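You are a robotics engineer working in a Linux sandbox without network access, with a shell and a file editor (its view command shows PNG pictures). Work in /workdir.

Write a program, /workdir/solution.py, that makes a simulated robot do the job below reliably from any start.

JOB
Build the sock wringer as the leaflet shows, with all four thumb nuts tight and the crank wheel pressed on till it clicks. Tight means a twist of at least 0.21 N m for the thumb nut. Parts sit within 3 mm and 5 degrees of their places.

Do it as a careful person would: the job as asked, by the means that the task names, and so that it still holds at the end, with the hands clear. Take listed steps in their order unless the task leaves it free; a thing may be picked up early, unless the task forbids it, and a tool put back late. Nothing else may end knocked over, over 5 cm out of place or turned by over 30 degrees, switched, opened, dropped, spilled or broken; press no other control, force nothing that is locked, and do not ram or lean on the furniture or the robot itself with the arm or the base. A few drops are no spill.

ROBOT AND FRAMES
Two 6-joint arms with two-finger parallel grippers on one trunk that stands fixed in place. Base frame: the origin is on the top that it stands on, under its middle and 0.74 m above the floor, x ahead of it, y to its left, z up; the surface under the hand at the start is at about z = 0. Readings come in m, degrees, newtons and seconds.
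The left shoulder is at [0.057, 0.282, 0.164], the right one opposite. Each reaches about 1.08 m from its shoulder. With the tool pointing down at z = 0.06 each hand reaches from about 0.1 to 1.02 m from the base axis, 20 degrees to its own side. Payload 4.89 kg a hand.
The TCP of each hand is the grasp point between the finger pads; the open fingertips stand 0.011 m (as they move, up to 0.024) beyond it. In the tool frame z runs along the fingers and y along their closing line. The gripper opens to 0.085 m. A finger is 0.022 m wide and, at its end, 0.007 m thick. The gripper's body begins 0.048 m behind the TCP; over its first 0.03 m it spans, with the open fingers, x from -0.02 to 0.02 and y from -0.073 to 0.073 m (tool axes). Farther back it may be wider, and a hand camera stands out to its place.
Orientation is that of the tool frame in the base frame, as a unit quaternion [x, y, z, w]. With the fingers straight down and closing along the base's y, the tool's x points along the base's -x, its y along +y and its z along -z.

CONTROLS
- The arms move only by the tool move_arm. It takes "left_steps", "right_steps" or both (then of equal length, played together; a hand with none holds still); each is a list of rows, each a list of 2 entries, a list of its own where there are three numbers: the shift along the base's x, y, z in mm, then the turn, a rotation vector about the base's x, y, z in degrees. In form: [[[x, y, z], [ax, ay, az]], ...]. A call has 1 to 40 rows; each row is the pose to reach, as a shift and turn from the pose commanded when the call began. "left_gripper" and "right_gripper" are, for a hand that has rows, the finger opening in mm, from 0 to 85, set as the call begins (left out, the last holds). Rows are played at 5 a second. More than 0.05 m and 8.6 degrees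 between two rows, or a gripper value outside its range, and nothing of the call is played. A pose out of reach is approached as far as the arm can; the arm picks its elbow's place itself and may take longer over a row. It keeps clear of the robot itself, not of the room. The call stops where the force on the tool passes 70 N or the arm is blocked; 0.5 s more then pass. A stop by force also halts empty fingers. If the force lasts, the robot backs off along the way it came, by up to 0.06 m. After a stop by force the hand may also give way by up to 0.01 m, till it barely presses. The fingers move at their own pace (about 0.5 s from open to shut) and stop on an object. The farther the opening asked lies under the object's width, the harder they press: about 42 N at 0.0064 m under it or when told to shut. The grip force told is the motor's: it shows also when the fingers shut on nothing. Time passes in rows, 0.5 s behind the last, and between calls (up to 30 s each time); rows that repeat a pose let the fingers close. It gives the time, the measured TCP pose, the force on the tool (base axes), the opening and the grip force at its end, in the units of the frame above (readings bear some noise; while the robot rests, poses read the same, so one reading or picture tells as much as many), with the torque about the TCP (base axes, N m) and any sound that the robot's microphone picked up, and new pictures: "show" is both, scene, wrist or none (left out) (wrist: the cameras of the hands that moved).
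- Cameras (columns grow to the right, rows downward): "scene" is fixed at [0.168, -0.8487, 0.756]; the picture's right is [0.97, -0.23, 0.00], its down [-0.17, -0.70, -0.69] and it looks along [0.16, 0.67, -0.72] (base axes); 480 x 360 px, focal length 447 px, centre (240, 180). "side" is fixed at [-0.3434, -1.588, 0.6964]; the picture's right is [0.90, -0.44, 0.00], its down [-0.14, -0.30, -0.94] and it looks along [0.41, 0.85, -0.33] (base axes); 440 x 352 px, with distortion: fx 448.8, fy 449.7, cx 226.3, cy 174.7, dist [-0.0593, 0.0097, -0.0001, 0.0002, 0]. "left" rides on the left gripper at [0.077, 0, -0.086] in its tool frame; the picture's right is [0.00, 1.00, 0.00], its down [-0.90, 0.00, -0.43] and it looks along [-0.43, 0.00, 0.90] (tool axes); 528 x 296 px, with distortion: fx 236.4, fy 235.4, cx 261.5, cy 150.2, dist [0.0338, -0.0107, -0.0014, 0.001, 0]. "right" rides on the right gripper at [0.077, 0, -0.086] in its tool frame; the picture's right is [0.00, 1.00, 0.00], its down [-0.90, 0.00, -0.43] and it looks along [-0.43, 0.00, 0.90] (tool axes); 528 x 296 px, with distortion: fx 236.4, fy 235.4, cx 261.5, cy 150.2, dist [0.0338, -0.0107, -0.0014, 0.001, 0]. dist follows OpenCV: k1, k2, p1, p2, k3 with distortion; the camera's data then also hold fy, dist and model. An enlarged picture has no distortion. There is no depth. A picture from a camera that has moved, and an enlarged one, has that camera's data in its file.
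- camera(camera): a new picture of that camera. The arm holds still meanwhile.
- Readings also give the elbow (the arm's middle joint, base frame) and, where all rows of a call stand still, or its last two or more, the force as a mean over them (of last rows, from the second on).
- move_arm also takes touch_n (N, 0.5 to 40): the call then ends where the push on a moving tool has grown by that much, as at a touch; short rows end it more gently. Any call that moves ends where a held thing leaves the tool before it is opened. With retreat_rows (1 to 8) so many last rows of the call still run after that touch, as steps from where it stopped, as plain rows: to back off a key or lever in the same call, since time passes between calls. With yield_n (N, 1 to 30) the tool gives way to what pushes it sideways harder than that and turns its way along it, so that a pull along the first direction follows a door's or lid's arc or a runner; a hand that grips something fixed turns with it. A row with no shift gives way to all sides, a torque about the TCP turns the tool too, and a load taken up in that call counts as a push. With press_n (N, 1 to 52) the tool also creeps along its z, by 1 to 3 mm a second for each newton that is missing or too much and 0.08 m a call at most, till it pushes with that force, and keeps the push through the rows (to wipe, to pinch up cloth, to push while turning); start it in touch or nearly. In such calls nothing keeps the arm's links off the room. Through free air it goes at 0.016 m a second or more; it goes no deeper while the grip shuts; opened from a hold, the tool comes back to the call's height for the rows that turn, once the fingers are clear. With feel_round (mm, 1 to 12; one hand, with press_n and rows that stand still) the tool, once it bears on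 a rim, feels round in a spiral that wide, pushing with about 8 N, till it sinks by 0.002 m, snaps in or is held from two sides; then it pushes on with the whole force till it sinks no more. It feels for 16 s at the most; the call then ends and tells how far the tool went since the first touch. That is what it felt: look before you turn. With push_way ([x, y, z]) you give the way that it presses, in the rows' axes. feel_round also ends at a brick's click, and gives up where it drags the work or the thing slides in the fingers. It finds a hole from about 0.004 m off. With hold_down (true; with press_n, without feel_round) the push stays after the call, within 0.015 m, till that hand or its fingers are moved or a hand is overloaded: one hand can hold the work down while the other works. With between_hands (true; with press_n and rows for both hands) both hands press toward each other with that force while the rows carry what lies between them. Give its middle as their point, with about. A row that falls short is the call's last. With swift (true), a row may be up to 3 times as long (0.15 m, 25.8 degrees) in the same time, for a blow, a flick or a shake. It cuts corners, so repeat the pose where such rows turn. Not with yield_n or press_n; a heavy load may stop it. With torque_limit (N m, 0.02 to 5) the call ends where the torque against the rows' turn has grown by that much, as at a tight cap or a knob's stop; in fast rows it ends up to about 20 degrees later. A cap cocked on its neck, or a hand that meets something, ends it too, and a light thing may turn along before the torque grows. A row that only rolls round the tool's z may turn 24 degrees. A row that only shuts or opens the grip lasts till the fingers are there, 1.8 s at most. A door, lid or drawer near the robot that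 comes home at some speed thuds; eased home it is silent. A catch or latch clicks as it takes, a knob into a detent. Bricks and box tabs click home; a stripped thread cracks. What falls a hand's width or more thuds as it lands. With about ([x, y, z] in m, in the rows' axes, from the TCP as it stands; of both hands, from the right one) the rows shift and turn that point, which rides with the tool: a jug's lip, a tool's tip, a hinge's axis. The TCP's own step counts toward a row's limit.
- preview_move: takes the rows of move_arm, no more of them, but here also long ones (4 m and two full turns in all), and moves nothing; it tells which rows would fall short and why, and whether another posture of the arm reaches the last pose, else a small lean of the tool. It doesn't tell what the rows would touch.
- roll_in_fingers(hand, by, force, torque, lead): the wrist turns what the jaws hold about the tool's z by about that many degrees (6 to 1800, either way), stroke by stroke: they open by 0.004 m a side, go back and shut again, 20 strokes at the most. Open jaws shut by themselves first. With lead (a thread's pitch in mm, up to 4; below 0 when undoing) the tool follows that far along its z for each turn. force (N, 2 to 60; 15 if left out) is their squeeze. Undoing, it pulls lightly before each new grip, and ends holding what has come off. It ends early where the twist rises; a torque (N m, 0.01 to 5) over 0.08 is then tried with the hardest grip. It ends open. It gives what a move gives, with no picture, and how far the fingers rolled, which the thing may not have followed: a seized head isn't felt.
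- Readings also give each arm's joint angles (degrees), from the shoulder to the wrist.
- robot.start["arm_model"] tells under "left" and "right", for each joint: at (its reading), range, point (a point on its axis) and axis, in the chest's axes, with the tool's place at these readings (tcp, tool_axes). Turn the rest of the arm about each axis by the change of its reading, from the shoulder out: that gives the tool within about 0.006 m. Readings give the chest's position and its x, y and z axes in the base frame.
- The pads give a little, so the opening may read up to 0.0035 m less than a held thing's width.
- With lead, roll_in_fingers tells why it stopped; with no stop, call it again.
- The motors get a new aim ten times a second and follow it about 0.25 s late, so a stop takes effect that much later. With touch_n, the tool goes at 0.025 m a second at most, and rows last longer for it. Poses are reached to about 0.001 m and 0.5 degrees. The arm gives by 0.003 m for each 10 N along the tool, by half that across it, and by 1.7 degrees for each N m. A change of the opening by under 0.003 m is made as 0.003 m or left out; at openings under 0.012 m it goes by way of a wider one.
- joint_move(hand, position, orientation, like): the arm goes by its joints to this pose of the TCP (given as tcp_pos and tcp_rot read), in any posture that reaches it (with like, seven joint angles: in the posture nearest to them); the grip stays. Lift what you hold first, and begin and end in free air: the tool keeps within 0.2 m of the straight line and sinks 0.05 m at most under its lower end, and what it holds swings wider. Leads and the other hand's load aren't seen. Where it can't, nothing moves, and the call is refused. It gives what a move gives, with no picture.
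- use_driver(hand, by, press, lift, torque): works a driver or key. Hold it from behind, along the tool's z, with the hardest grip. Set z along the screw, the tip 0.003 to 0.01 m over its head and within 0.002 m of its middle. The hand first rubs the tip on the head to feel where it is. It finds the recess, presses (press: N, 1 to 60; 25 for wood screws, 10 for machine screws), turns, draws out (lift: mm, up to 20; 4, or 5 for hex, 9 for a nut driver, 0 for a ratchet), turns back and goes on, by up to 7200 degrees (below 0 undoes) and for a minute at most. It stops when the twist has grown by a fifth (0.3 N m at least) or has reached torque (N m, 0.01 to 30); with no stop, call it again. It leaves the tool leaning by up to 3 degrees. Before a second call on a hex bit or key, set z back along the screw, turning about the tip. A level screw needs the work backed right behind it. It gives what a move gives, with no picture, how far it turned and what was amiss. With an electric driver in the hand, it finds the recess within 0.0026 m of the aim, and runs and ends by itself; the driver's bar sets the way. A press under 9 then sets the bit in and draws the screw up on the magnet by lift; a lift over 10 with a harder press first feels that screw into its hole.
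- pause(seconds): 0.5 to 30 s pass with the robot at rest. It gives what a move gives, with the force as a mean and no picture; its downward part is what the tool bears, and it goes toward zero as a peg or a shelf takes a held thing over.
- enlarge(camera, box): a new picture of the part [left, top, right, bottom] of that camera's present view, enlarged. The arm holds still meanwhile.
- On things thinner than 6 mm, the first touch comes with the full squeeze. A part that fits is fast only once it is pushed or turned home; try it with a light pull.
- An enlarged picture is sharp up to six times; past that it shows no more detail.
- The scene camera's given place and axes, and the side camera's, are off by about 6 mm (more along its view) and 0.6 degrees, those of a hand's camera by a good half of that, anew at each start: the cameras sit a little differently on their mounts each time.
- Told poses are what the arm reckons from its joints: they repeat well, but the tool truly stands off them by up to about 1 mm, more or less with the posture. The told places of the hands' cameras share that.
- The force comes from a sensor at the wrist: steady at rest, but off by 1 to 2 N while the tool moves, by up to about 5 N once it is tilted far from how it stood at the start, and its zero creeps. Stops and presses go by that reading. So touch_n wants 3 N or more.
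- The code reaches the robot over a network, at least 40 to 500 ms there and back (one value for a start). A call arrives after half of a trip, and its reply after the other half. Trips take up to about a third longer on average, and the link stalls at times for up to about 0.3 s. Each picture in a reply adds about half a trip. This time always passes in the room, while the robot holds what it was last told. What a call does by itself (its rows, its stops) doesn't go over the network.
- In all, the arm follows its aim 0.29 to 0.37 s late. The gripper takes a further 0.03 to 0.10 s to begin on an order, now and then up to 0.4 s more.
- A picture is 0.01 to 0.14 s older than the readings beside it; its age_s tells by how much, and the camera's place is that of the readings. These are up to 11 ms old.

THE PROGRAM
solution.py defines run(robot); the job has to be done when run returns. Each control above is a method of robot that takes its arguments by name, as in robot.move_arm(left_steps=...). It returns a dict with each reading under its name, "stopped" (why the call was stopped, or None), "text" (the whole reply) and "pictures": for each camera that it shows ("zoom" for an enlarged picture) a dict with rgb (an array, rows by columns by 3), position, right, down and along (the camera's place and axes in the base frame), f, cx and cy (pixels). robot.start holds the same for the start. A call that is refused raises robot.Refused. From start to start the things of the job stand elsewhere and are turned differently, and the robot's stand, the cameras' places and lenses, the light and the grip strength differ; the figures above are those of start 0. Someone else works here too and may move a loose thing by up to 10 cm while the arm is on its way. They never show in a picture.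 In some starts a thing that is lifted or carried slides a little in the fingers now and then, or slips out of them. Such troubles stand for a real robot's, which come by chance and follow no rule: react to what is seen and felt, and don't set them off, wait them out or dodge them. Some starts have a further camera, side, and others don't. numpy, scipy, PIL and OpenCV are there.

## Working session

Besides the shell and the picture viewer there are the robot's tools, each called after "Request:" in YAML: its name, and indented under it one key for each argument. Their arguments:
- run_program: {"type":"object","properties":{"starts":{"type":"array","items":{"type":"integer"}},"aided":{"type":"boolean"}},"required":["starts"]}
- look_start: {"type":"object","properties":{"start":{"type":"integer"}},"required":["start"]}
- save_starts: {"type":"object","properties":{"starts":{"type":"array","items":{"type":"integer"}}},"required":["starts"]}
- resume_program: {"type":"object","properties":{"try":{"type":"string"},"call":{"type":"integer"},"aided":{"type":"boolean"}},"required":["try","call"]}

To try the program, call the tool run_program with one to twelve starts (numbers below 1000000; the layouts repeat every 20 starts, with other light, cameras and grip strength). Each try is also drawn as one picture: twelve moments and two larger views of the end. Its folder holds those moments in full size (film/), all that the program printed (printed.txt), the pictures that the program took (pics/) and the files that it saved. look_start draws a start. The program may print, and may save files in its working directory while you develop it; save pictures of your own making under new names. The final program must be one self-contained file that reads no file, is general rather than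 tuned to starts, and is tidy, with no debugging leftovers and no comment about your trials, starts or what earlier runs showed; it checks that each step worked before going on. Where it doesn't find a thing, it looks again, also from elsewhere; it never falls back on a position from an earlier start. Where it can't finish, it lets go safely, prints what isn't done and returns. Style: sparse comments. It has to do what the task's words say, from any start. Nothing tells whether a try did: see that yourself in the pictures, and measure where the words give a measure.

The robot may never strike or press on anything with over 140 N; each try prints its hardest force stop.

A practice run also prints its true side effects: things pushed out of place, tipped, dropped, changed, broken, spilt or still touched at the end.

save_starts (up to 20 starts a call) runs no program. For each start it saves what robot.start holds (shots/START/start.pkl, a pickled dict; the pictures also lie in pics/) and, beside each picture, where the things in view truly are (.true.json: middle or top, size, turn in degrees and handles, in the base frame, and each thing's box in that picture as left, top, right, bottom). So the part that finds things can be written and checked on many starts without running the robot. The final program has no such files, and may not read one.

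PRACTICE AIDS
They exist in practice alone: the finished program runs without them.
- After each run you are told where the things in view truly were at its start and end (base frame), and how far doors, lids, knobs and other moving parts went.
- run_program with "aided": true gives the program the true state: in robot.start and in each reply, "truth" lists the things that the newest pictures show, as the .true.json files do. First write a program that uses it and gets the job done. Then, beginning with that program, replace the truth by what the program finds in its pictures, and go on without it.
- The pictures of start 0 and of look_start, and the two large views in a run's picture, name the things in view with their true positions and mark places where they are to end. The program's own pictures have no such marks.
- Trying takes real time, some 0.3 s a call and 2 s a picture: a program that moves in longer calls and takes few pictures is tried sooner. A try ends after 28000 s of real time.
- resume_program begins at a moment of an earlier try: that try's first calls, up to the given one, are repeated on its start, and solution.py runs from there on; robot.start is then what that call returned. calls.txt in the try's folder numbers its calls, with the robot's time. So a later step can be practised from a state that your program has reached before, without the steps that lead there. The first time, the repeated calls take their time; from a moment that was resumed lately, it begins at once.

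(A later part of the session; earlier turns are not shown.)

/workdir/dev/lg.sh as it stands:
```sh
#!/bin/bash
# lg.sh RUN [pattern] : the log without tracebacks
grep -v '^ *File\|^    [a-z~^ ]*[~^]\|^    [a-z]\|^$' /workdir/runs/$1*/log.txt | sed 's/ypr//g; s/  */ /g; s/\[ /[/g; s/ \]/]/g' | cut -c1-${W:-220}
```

```bash
cd /workdir && W=260 dev/lg.sh 025 | tail -80
```

```text
 614 0.0 put Move(left w28 o40 rel40 drop0 cost0.00 final lean0 at [367.1 -182. 133.8] [-36.1 0. 0.])
 622 876.6 fit check_hold nut [1] sup 0.55 n66 d[0.09 -0.06 -0.] r[-0.01 -0.16 -0.]
 622 876.6 hold d[0.09 -0.06 -0.] r[-0.01 -0.16 -0.]
 627 878.4 fit sight_base stack [2] sup 0.71 n277 d[-0.14 -0.62 -0.01] r[0. 0. 0.1]
 629 881.7 screw Move(left w28 o40 rel40 drop0 cost0.00 final lean0 at [367.1 -182.6 133.5] [-36. 0. 0.])
 630 885.3 > move_arm left 16 {'touch_n': 4} p [366.3 -182.4 159.8] F [0.0, 0.2, 0.8] M [-0.05, 0.07, 0.01] o 0.0272 31.6 | row 15 (left): TOUCH
 631 889.2 > move_arm left 3 {'press_n': 5, 'push_way': [-0.0, -0.0, -1.0], 'feel_round': 3} p [366.3 -182.4 159.7] F [0.9, 0.3, 0.9] M [-0.14, 0.02, 0.01] o 0.0272 32.4 | row 3 (left): it sank and bears again, or is held from two sides (M)
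 631 889.2 text: the left tool went since the first touch: [0.0, 0.0, 0.0]
 631 889.2 nut left 5.6
 631 889.2 screw -> True 0.0s
 633 892.9 verify left nut[367.1 -182.6 138.] [0. 0. 0.]
 636 894.0 refine verify nut [3] Fit(0.67/0.94 n82 [367.2 -182.1 139.2] [-0. -2.6 1.5]) d[0.14 0.46 1.24] r[1.5 -2.59 0.02]
 636 894.0 == checkpoint 636
 636 894.0 advance crank ..
 636 894.0 choose -> [crank[478.2 -469.6 26.] [-90.6 0. 0.], Move(right w54 o66 rel66 drop0 cost3.97 final lean33 at [328.2 -203. 83.] [-111. 90. 0.])] 11.6s
 636 894.0 approach crank[478.2 -469.6 26.] [-90.6 0. 0.] Move(right w54 o66 rel66 drop0 cost3.97 final lean33 at [328.2 -203. 83.] [-111. 90. 0.]) ..
 645 920.8 refine inspect crank [4, 5] Fit(0.84/0.64 n211 [480.1 -469.3 26.2] [-90.7 -0.3 -0.3]) d[1.85 0.33 0.23] r[-0.25 0.29 -0.16]
 645 920.8 inspect -> True 0.1s
 645 920.8 choose -> [crank[480. -469.2 26.] [-90.4 -0. -0.], Move(right w54 o66 rel66 drop0 cost3.97 final lean33 at [328.2 -203. 83.] [-111. 90. 0.])] 10.7s
 646 920.8 approach -> Move(right w54 o66 rel66 drop0 cost3.97 final lean33 at [328.2 -203. 83.] [-111. 90. 0.]) 11.0s
 646 920.8 take crank[480. -469.2 26.] [-90.4 -0. -0.] Move(right w54 o66 rel66 drop0 cost3.97 final lean33 at [328.2 -203. 83.] [-111. 90. 0.])
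 649 937.9 > move_arm right 12 {'touch_n': 7} p [483. -459.1 32.3] F [1.6, -0.5, 0.3] M [0.17, 0.08, -0.22] o 0.0663 0.0 | 
 650 939.4 > move_arm right 3 {'right_gripper': 46.0} p [483. -459. 32.2] F [1.6, -0.2, 0.5] M [0.16, 0.09, -0.2] o 0.0541 24.1 | 
 651 941.4 put Move(right w54 o66 rel66 drop0 cost3.97 final lean33 at [328.2 -203. 83.] [-111. 90. 0.])
 659 947.4 fit check_hold crank [6] sup 0.21 n90 d[0.04 -0.36 0.] r[0.01 0.07 -0.09]
 659 947.4 hold d[1.43 -0.93 1.34] r[0.06 -0.55 -0.27]
 664 949.2 fit sight_base stack [7] sup 0.65 n160 d[-0.6 -0.34 -0.33] r[0.01 -0.01 0.07]
 665 951.1 press_on Move(right w54 o66 rel66 drop0 cost3.97 final lean33 at [327.7 -203.4 82.7] [-111. 90. 0.])
 668 960.7 > move_arm left 15 {'touch_n': 8} p [368.5 -97.8 152.3] F [0.7, 0.0, 1.1] M [0.0, 0.1, 0.01] o 0.0303 0.2 | 
 669 962.1 > move_arm left 3 {'left_gripper': 8.0} p [368.3 -97.7 152.5] F [0.6, 0.7, 0.9] M [-0.08, 0.13, -0.03] o 0.016 27.4 | 
 670 963.4 > move_arm left 3 {'press_n': 35, 'push_way': [-0.0, -0.0, -1.0], 'hold_down': True} p [368.2 -98.1 149.7] F [-4.8, 6.2, 27.8] M [0.13, 0.22, 0.04] o 0.016 27.8 | 
 677 964.4 fit check_hold crank [8] sup 0.81 n90 d[-0.3 -0.16 -0.14] r[0.02 -0.1 -0.1]
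 677 964.4 hold d[-0.45 -0.12 -0.16] r[0.09 -0.22 -0.04]
 682 966.6 fit sight_base stack [9] sup 0.66 n159 d[-0.18 -0.1 -0.24] r[0.01 -0.01 0.06]
 683 968.5 text: stops so far: 1, the hardest at 249 N
 684 972.2 > move_arm right 15 {'touch_n': 5} p [326.6 -212. 94.6] F [-0.9, 0.8, -0.9] M [-0.12, -0.13, -0.08] o 0.0541 23.6 | 
 684 972.2 text: stops so far: 1, the hardest at 249 N
 685 990.0 > move_arm right 3 {'press_n': 50, 'push_way': [0.3587759484534045, 0.9334237080829692, -0.0], 'feel_round': 4} p [330.6 -206.9 96.8] F [-12.6, -4.4, -5.0] M [-0.24, 0.05, 0.27] o 0.0541 24.7 | 
 685 990.0 text: the right tool went since the first touch: [0.0013, -0.0002, 0.002] / stops so far: 1, the hardest at 249 N
 686 1006.9 > move_arm right 3 {'press_n': 50, 'push_way': [0.3587759484534045, 0.9334237080829692, -0.0], 'feel_round': 4} p [327. -205.5 96.7] F [-4.4, -4.3, -4.2] M [-0.32, -0.03, 0.08] o 0.0541 24.8 | 
 686 1006.9 text: the right tool went since the first touch: [-0.0037, 0.0015, -0.0002] / stops so far: 1, the hardest at 249 N
 686 1006.9 press_on -> False 0.9s
 687 1008.7 text: stops so far: 1, the hardest at 249 N
 694 1009.7 fit check_hold crank [10] sup 0.82 n91 d[0.25 0.07 0.12] r[-0.01 -0.31 0.]
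 694 1009.7 hold d[0.25 0.07 0.12] r[-0.01 -0.31 0.]
 699 1011.5 fit sight_base stack [11] sup 0.66 n140 d[-0.75 0.57 -0.25] r[0.01 -0.01 -0.25]
 700 1013.4 text: stops so far: 1, the hardest at 249 N
 701 1014.8 text: stops so far: 1, the hardest at 249 N
 701 1014.8 press_on Move(right w54 o66 rel66 drop0 cost3.97 final lean33 at [326.4 -202.8 82.7] [-111.1 90. 0.])
 702 1018.3 > move_arm right 15 {'touch_n': 5} p [324.1 -215.7 95.2] F [-0.6, 1.2, -0.7] M [-0.16, -0.07, -0.03] o 0.0541 24.5 | row 15 (right): TOUCH
 702 1018.3 text: stops so far: 1, the hardest at 249 N
 703 1036.7 > move_arm right 3 {'press_n': 50, 'push_way': [0.3587759484534045, 0.9334237080829692, -0.0], 'feel_round': 4} p [330.2 -206.9 96.2] F [-15.9, -2.8, -1.3] M [-0.08, 0.08, 0.28] o 0.0541 24.4 | 
 703 1036.7 text: the right tool went since the first touch: [0.0029, -0.0008, 0.0016] / stops so far: 1, the hardest at 249 N
 704 1053.6 > move_arm right 3 {'press_n': 50, 'push_way': [0.3587759484534045, 0.9334237080829692, -0.0], 'feel_round': 4} p [326.7 -205.2 99.] F [-3.1, -5.3, -1.8] M [-0.24, -0.14, -0.06] o 0.0541 24.3 | 
 704 1053.6 text: the right tool went since the first touch: [-0.0038, 0.0015, 0.0028] / stops so far: 1, the hardest at 249 N
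 704 1053.6 press_on -> False 0.2s
 705 1055.4 text: stops so far: 1, the hardest at 249 N
 712 1056.5 fit check_hold crank [12] sup 0.83 n91 d[0.33 0.19 -0.05] r[0.01 0.07 -0.08]
 712 1056.5 hold d[0.34 0.08 0.04] r[0.01 0.07 -0.08]
 717 1058.2 fit sight_base stack [13] sup 0.57 n143 d[0.45 -0.39 -0.37] r[0.02 -0.01 0.13]
 717 1058.2 fit sight_base stack [13] sup 0.58 n146 d[-1.36 -2.74 -0.] r[0. 0. 1.45]
 718 1060.2 text: stops so far: 1, the hardest at 249 N
 719 1061.7 text: stops so far: 1, the hardest at 249 N
 719 1061.7 press_on Move(right w54 o66 rel66 drop0 cost3.97 final lean33 at [327.1 -203.3 82.6] [-111. 90. 0.])
 720 1065.3 > move_arm right 15 {'touch_n': 5} p [327.8 -210.8 94.8] F [-1.1, 1.5, -1.4] M [-0.17, -0.12, -0.06] o 0.0541 24.3 | 
 720 1065.3 text: stops so far: 1, the hardest at 249 N
 721 1083.2 > move_arm right 3 {'press_n': 50, 'push_way': [0.3587759484534045, 0.9334237080829692, -0.0], 'feel_round': 4} p [329.8 -206.4 98.6] F [-3.3, -4.3, -2.5] M [-0.29, -0.03, 0.03] o 0.0541 24.0 | 
 721 1083.2 text: the right tool went since the first touch: [0.0004, 0.0002, 0.0038] / stops so far: 1, the hardest at 249 N
 722 1100.0 > move_arm right 3 {'press_n': 50, 'push_way': [0.3587759484534045, 0.9334237080829692, -0.0], 'feel_round': 4} p [325.4 -204.4 95.3] F [8.7, -8.1, -3.8] M [-0.41, -0.13, -0.33] o 0.0541 24.4 | 
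 722 1100.0 text: the right tool went since the first touch: [-0.0042, 0.0017, -0.0035] / stops so far: 1, the hardest at 249 N
 722 1100.0 press_on -> False 0.2s
 723 1101.9 text: stops so far: 1, the hardest at 249 N
 723 1101.9 !! put Failure the crank did not go into its place
 723 1101.9 !! advance Failure the crank did not go into its place
 723 1101.9 Traceback (most recent call last):
<run_path>.Failure: the crank did not go into its place
 723 1101.9 == checkpoint 723
```

```bash
cd /workdir && wc -l src/*.py && cat src/h_job.py
```

```text
  118 src/a_geometry.py
  320 src/b_shapes.py
  218 src/c_fit.py
  151 src/d_find.py
  284 src/e_arm.py
  340 src/f_plan.py
  217 src/g_bench.py
  364 src/h_job.py
 2012 total
# ---------------------------------------------------------------- the job

def seats(places, z, R=np.eye(4)):
    return [placed(R, np.array([x, y, z]) * MM) for x, y in places]


def crank_seat(outward):
    """The crank's place, handle down, on the shaft end that points this way."""
    return frame(np.cross(outward, -EZ), outward, (113 * outward + 83 * EZ) * MM)


ENDS = [(-STUD_X, 0), (STUD_X, 0)]
STUDS = [(-STUD_X, -STUD_Y), (STUD_X, STUD_Y), (-STUD_X, STUD_Y), (STUD_X, -STUD_Y)]
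ACROSS, ALONG = turn(EZ, 90), turn(EY, 90)
STEPS = [("drip tray", "tray", seats([(0, 0)], 21)),
         ("lower blocks", "block", seats(ENDS, 34.5, ACROSS)),
         ("lower roller", "lower roller", seats([(0, 0)], 46, ALONG)),
         ("upper blocks", "block", seats(ENDS, 71.5, ACROSS)),
         ("drive roller", "drive roller", seats([(0, 0)], 83, ALONG)),
         ("keeper plates", "plate", seats(ENDS, 95, ACROSS)),
         ("springs", "spring", seats(STUDS, 108)),
         ("top bridge", "bridge", seats([(0, 0)], 121)),
         ("thumb nuts", "nut", seats(STUDS, 133.5)),
         ("crank wheel", "crank", [crank_seat(EX), crank_seat(-EX)])]
# Parts that no stud guides: how high over its seat each gets a last look, and how far it may be off (mm).
UNGUIDED = {"tray": (9, 2.0), "lower roller": (28, 1.2), "drive roller": (28, 1.2)}
# How else than upright a part may be put down, with the effort of righting it from there.
STANCES = {"block": [(turn(EX, 90), 6.5), (turn(EX, -90), 6.5), (turn(EY, 90), 6), (turn(EY, -90), 6)]}
NUT_TORQUE = 0.3


def density(part):
    return float(np.clip(0.16 / part.shape.reach, 2.4, 6))


class Job(Bench):
    """Takes the parts one by one and fits them."""

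    def vacant(self, name, places):
        seated = [t for t in self.things if t.seat is not None]
        if name == "crank":
            shafts = [t.seat[:3, 2] for t in seated if t.name == "drive roller"]
            places = [seat for seat in places if all(seat[:3, 2] @ shaft > 0 for shaft in shafts)]
        return [seat for seat in places if all(distance(seat, t.seat) > 0.005 for t in seated)]

    def undone(self):
        return [step for step in STEPS if self.vacant(*step[1:])]

    # -------------------------------------------------------- choosing

    def goals(self, name, places):
        options = [(seat, 0.0) for seat in self.vacant(name, places)]
        if name == "drive roller":
            ways = [places[0], places[0] @ turn(EY, 180)]
            efforts = [min(20.0, self.crank_effort(seat[:3, 2])) for seat in ways]
            options = [(seat, effort - min(efforts)) for seat, effort in zip(ways, efforts)]
        goals = []
        for seat, cost in options:
            way, rise, lean = -EZ, ABOVE - apply(seat, SHAPES[name].cloud)[:, 2].min(), 40 if "roller" in name else 15
            if name == "crank":
                way, rise, lean = -(self.base.pose @ seat)[:3, 2], 0.03, 62
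            goals += [Target(self.base.pose @ seat @ same, way, rise, seat @ same, cost, lean) for same in likenesses(name)]
        return goals

    def crank_effort(self, outward):
        """How hard it will be to press the crank onto the finished wringer from this side."""
        things = [t for t in self.things if not t.loose]
        things += [Thing(name, self.base.pose @ seat) for _, name, places in STEPS[:-1] for seat in places]
        seat = crank_seat(outward)
        crank = Thing("crank", self.base.pose @ seat)
        planner, target = Planner(self.arms.values(), crank, things, []), Target(crank.pose, -crank.pose[:3, 2], 0.03, seat)
        usable = [g for g in grasps("crank") if tilt(g.pose) < 62 and tilt(crank.pose @ g.pose) < 47]
        return min(planner.putting(arm, crank.pose @ g.pose, g.width, target)[0] + tilt(g.pose) / 30 + 3 * (arm.side > 0)
                   for arm in self.arms.values() for g in usable[::2])

    def stagings(self, part):
        targets = []
        stances = [] if "roller" in part.name else [(same, 0) for same in likenesses(part.name) if same[0, 0] > 0.99]
        for rank, (x, y, _) in enumerate(self.spots(part)):
            for (stance, effort), yaw in itertools.product(stances + STANCES.get(part.name, []), range(0, 360, 30)):
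                T = resting(part.shape, turn(EZ, yaw) @ stance, x, y, self.ground(x, y))
                targets.append(Target(T, -EZ, 0.05, cost=2.5 + effort + 0.15 * rank, upright=not effort))
        return targets

    def choose(self, parts, goals):
        """The part that is easiest to bring to one of the goals, with its first move."""
        planners = [Planner(self.arms.values(), part, self.things, goals) for part in parts]
        options = [(p.part, p.transfer(p.part.pose, goals)) for p in planners]
        if not any(move and move.cost < 3.5 for _, move in options):
            options += [(p.part, p.transfer(p.part.pose, self.stagings(p.part))) for p in planners]
        return min((option for option in options if option[1]), key=lambda option: option[1].cost, default=(None, None))

    # -------------------------------------------------------- taking

    def approach(self, part, move, goals):
        """Brings a hand over a part and makes sure of its pose. Gives the move that suits it then."""
        arm, views = move.arm, []
        self.park(arm.other)
        grasp = part.pose @ move.grasp.pose
        over = placed(aligning(grasp[:3, 2], -EZ) @ grasp, grasp[:3, 3] + max(0.13, move.lift + 0.03) * EZ)
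        for T in sorted([over @ shift(y=side * 0.08) for side in (1, -1)], key=lambda T: distance(T, arm.pose)):
            if not views:
                with suppress(Blocked):
                    self.travel(arm, T, move.opening)
                    views.append(arm.look(part.corners(0.008), density(part)))
        for _ in range(4):
            grasp = part.pose @ move.grasp.pose
            self.travel(arm, grasp @ shift(z=-HOVER), move.opening, [grasp])
            views.append(arm.look(part.corners(0.008), density(part)))
            if not self.inspect(part, views):
                self.things.remove(part)
                raise Failure(f"the {part.name} is not where it was")
            for _ in range(10):
                _, move = self.choose([part], goals)
                if move is None or move.arm is not arm:
                    return None
                grasp = part.pose @ move.grasp.pose
                if twist(grasp, arm.pose) > 40 or arm.reaches(grasp):
                    break
                part.refused.append((arm, grasp))
            if distance(grasp @ shift(z=-HOVER), arm.pose) < 0.03 and twist(grasp, arm.pose) < 16:
                return move
        return None

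    def take(self, part, move):
        arm, grasp, width = move.arm, part.pose @ move.grasp.pose, move.grasp.width
        arm.go(grasp @ shift(z=-HOVER), move.opening)
        arm.align(grasp @ shift(z=-0.045))
        if arm.probe(0.045 * grasp[:3, 2], 7, 4 * MM):
            arm.withdraw(move.opening, 0.08)
            raise Failure(f"the hand met something on its way to the {part.name}")
        arm.grip(width - (0.003 if part.name == "tray" else 0.008))
        if abs(arm.opening - width + MM) > 3.5 * MM:
            arm.withdraw(move.opening)
            raise Failure(f"the {part.name} was not gripped")
        arm.held, arm.hold, arm.taken = part, inv(arm.pose) @ part.pose, (arm.aim, move)
        if move.lift <= LIFT:
            lifted = moved(arm.aim, LIFT * EZ)
            arm.follow([lifted, lifted @ shift(z=-0.045)], speed=0.4)
        elif arm.probe(move.lift * EZ, 12, 3 * MM):
            raise Failure(f"the {part.name} is stuck")

    def check_hold(self, arm):
        """Measures how the part sits in the fingers, for it may have slid."""
        part, (_, move) = arm.held, arm.taken
        if arm.opening < move.grasp.width - 5 * MM:
            raise Failure(f"the {part.name} slipped out")
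        view = arm.look(part.corners(0.01), 1.5 * density(part))
        tool = arm.pose
        best = fit(part.shape, part.pose, [view], (), (1.2, 0.7, 0.5), stiffness((0.3, 0.3, 0.15), (0.2, 0.5, 0.2), tool))
        least = best.support + 0.1
        for down, degrees in itertools.product((0, 0.004, 0.008), (0, -7, 7)):
            start = nudged(part.pose, np.r_[-down * EZ, np.radians(degrees) * tool[:3, 1]])
            slid = fit(part.shape, start, [view], prior=stiffness((1.5, 0.3, 4), (0.3, 6, 0.3), tool))
            if slid.support > least:
                best, least = slid, slid.support
        if best.support < 0.25 or distance(best.pose, part.pose) > 0.008 or twist(best.pose, part.pose) > 12:
            raise Failure(f"the {part.name} has slid too far in the fingers")
        part.pose, arm.hold = best.pose, inv(tool) @ best.pose

    # -------------------------------------------------------- putting

    def aim_at(self, arm, target, short):
        """Measures the hold and the base, and lines the part up `short` metres before its target."""
        self.check_hold(arm)
        if target.final:
            self.sight_base(arm.look(self.base.corners(0.005), 2.4))
            target.pose = self.base.pose @ target.seat
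        arm.align(moved(target.pose @ inv(arm.hold), -short * target.way))

    @staticmethod
    def left_to_go(arm, target):
        return float((target.pose - arm.held.pose)[:3, 3] @ target.way)

    def put(self, move):
        """Carries the held part to its target and lets go of it there."""
        arm, part, target = move.arm, move.arm.held, move.target
        seat_it = {"nut": self.screw, "crank": self.press_on}.get(part.name, self.thread)
        if part.name in UNGUIDED or not target.final:
            seat_it = self.lay
        T = target.pose @ inv(arm.hold)
        self.travel(arm, moved(T, -target.rise * target.way), then=[T])
        for _ in range(3):
            self.aim_at(arm, target, target.rise)
            if seat_it(move):
                break
            arm.go(moved(arm.aim, (self.left_to_go(arm, target) - target.rise) * target.way), speed=0.3)
        else:
            raise Failure(f"the {part.name} did not go into its place")
        arm.withdraw(move.release)
        part.pose, part.seat = levelled(part.name, target.pose), target.seat
        part.refused.clear()
        if arm.other.steadying:
            arm.other.withdraw(0.03, 0.06)
        if target.final:
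            self.verify(arm, part)

    def lay(self, move):
        arm, target = move.arm, move.target
        short = UNGUIDED[arm.held.name][0] * MM if target.final else 0.008
        if not arm.probe((self.left_to_go(arm, target) - short) * target.way, 10, 4 * MM):
            if target.final:
                self.aim_at(arm, target, short)
            arm.probe((short + 0.003) * target.way, 4)
        return self.left_to_go(arm, target) < (2 if target.final else 5) * MM

    def thread(self, move):
        """Lowers a part over its studs, feeling round wherever it catches."""
        arm, target = move.arm, move.target
        for yaw in (0, 0, 0, 0.7, -1.4, 0.7):
            if yaw:
                arm.go(placed(turn(EZ, yaw) @ arm.aim, arm.aim[:3, 3] + MM * EZ))
            arm.probe((self.left_to_go(arm, target) - (move.drop or -0.003)) * target.way, 5, 3 * MM)
            if self.left_to_go(arm, target) < move.drop + 2.5 * MM:
                return True
            on_tips = apply(arm.held.pose, arm.held.shape.cloud)[:, 2].min() > (LEDGE + 4) * MM
            arm.press(target.way, 7, feel_round=4 if on_tips else 2)
        return False

    def screw(self, move):
        """Sets a nut on its stud and turns it down till it is tight."""
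        arm, target, part, hold = move.arm, move.target, move.arm.held, move.arm.hold
        arm.probe((self.left_to_go(arm, target) - 0.002) * target.way, 4, 1.5 * MM)
        arm.press(target.way, 5, feel_round=3)
        left, axis = self.left_to_go(arm, target), part.pose[:3, 3]
        if not 3.5 * MM < left < 7.5 * MM:
            return False
        for _ in range(7):
            degrees, tight = arm.roll(1800, NUT_TORQUE)
            left -= degrees / 360 * MM
            if tight and left < 2 * MM:
                return True
            if tight:
                break
            upright = aligning(part.pose[:3, 2], EZ) @ part.pose
            arm.align(placed(upright, (*axis[:2], target.pose[2, 3] + max(left, 0))) @ inv(hold))
        for _ in range(5):
            if arm.opening > move.grasp.width + 2 * MM:
                arm.roll(-1800, 1.5 * NUT_TORQUE)
        if arm.opening > move.grasp.width + 2 * MM:
            arm.withdraw(move.release)
        else:
            arm.probe(0.02 * EZ, 8)
        raise Failure("the nut did not run down its thread")

    def press_on(self, move):
        """Pushes the crank onto the shaft till it clicks, while the other hand holds the wringer."""
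        arm, target, holder = move.arm, move.target, move.arm.other
        if not holder.steadying:
            T = Planner(self.arms.values(), arm.held, self.things, []).steadying(arm, target.pose @ inv(arm.hold))
            if T is None:
                raise Blocked("the other hand can't hold the wringer")
            self.travel(holder, T @ shift(z=-0.06), 0.03, [T])
            holder.steadying = True
            if holder.probe(0.06 * T[:3, 2], 8, 4 * MM) and distance(holder.pose, T) > 0.005:
                raise Failure("the hand met something on its way to the bridge")
            holder.grip(0.008)
            holder.press(-EZ, 35, hold_down=True)
            self.aim_at(arm, target, target.rise)
        arm.probe((self.left_to_go(arm, target) - 0.002) * target.way, 5)
        for _ in range(2):
            arm.press(target.way, 50, feel_round=4)
            if "click" in arm.readings["text"]:
                arm.probe(-0.002 * target.way, 3, 0.5 * MM)
                return True
        return False

    def verify(self, arm, part):
        """Looks whether a part sits in its seat; if not, it counts as loose again."""
        view = arm.look(part.corners(0.02), density(part))
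        if part.name in UNGUIDED:
            self.sight_base(view)
        fitted = refine(KINDS[part.name], part.pose, [view], self.others(part), thorough=True)
        off = np.abs((fitted.pose - part.pose)[:3, 3] @ self.base.pose[:3, :3]) / MM
        lean = angle(fitted.pose[:3, 2], part.pose[:3, 2])
        slack = 1 + 0.3 * part.setbacks.count("seat")
        if part.name in UNGUIDED:
            wrong = off[0] > UNGUIDED[part.name][1] * slack or off[1] > 2.5 or off[2] > 3 or lean > 2 * slack
        else:
            wrong = off.max() > 5 * slack
        if wrong and fitted.support > 0.55:
            part.pose, part.seat = levelled(part.name, fitted.pose), None
            part.setbacks.append("seat")

    # -------------------------------------------------------- setbacks

    def put_back(self, arm):
        """Empties a hand: what it still holds goes back to where it was taken."""
        part, (origin, move) = arm.held, arm.taken
        if arm.opening < move.grasp.width - 5 * MM:
            self.things.remove(part)
            return arm.withdraw(move.opening, 0.06)
        rise = max(move.lift, 0.04)
        try:
            if np.linalg.norm((arm.pose - origin)[:2, 3]) > 0.002:
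                self.travel(arm, moved(origin, rise * EZ))
        finally:
            arm.probe((origin[2, 3] - arm.aim[2, 3] - 0.003) * EZ, 5, 3 * MM)
            arm.withdraw(move.opening)

    def free_hands(self):
        for arm in self.arms.values():
            with suppress(Failure):
                if arm.steadying:
                    arm.withdraw(0.03, 0.06)
        for arm in self.arms.values():
            with suppress(Failure):
                if arm.held:
                    self.put_back(arm)

    def recover(self, spot):
        """Empties the hands, then looks over the wringer and the spot where something went wrong."""
        self.free_hands()
        with suppress(Failure):
            view = self.look_over(self.base.pose[:3, 3])
            self.find_base(view)
            self.update([view, self.look_over(spot)])

    def advance(self, name, places):
        """Takes one part a move further."""
        if not any(t.loose for t in self.named(name)):
            self.search([name], STATIONS + FURTHER)
        parts, goals = [t for t in self.named(name) if t.loose], self.goals(name, places)
        part, move = self.choose([t for t in parts if "seat" in t.setbacks] or parts, goals)
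        if move is None:
            raise Failure(f"no way to take the {name} was found" if parts else f"no {name} was found")
        self.spot, arm = part.pose[:3, 3], move.arm
        try:
            move = self.approach(part, move, goals)
            if move:
                self.take(part, move)
                self.put(move)
        except Blocked:
            part.setbacks.append(arm)
            raise

    def build(self):
        self.survey()
        tries = collections.Counter()
        while self.undone():
            title, name, places = self.undone()[0]
            tries[title] += 1
            if tries[title] > 6 + 4 * len(places):
                raise Failure(f"the {title} could not be fitted")
            self.spot = self.base.pose[:3, 3]
            try:
                self.advance(name, places)
            except Failure:
                self.recover(self.spot)

    def finish(self):
        self.free_hands()
        for arm in self.arms.values():
            with suppress(Failure):
                self.park(arm)


def run(robot):
    job = Job(robot)
    try:
        job.build()
    except Failure as trouble:
        print(f"Stopped: {trouble}. Not done: {', '.join(step[0] for step in job.undone())}.")
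    job.finish()
```

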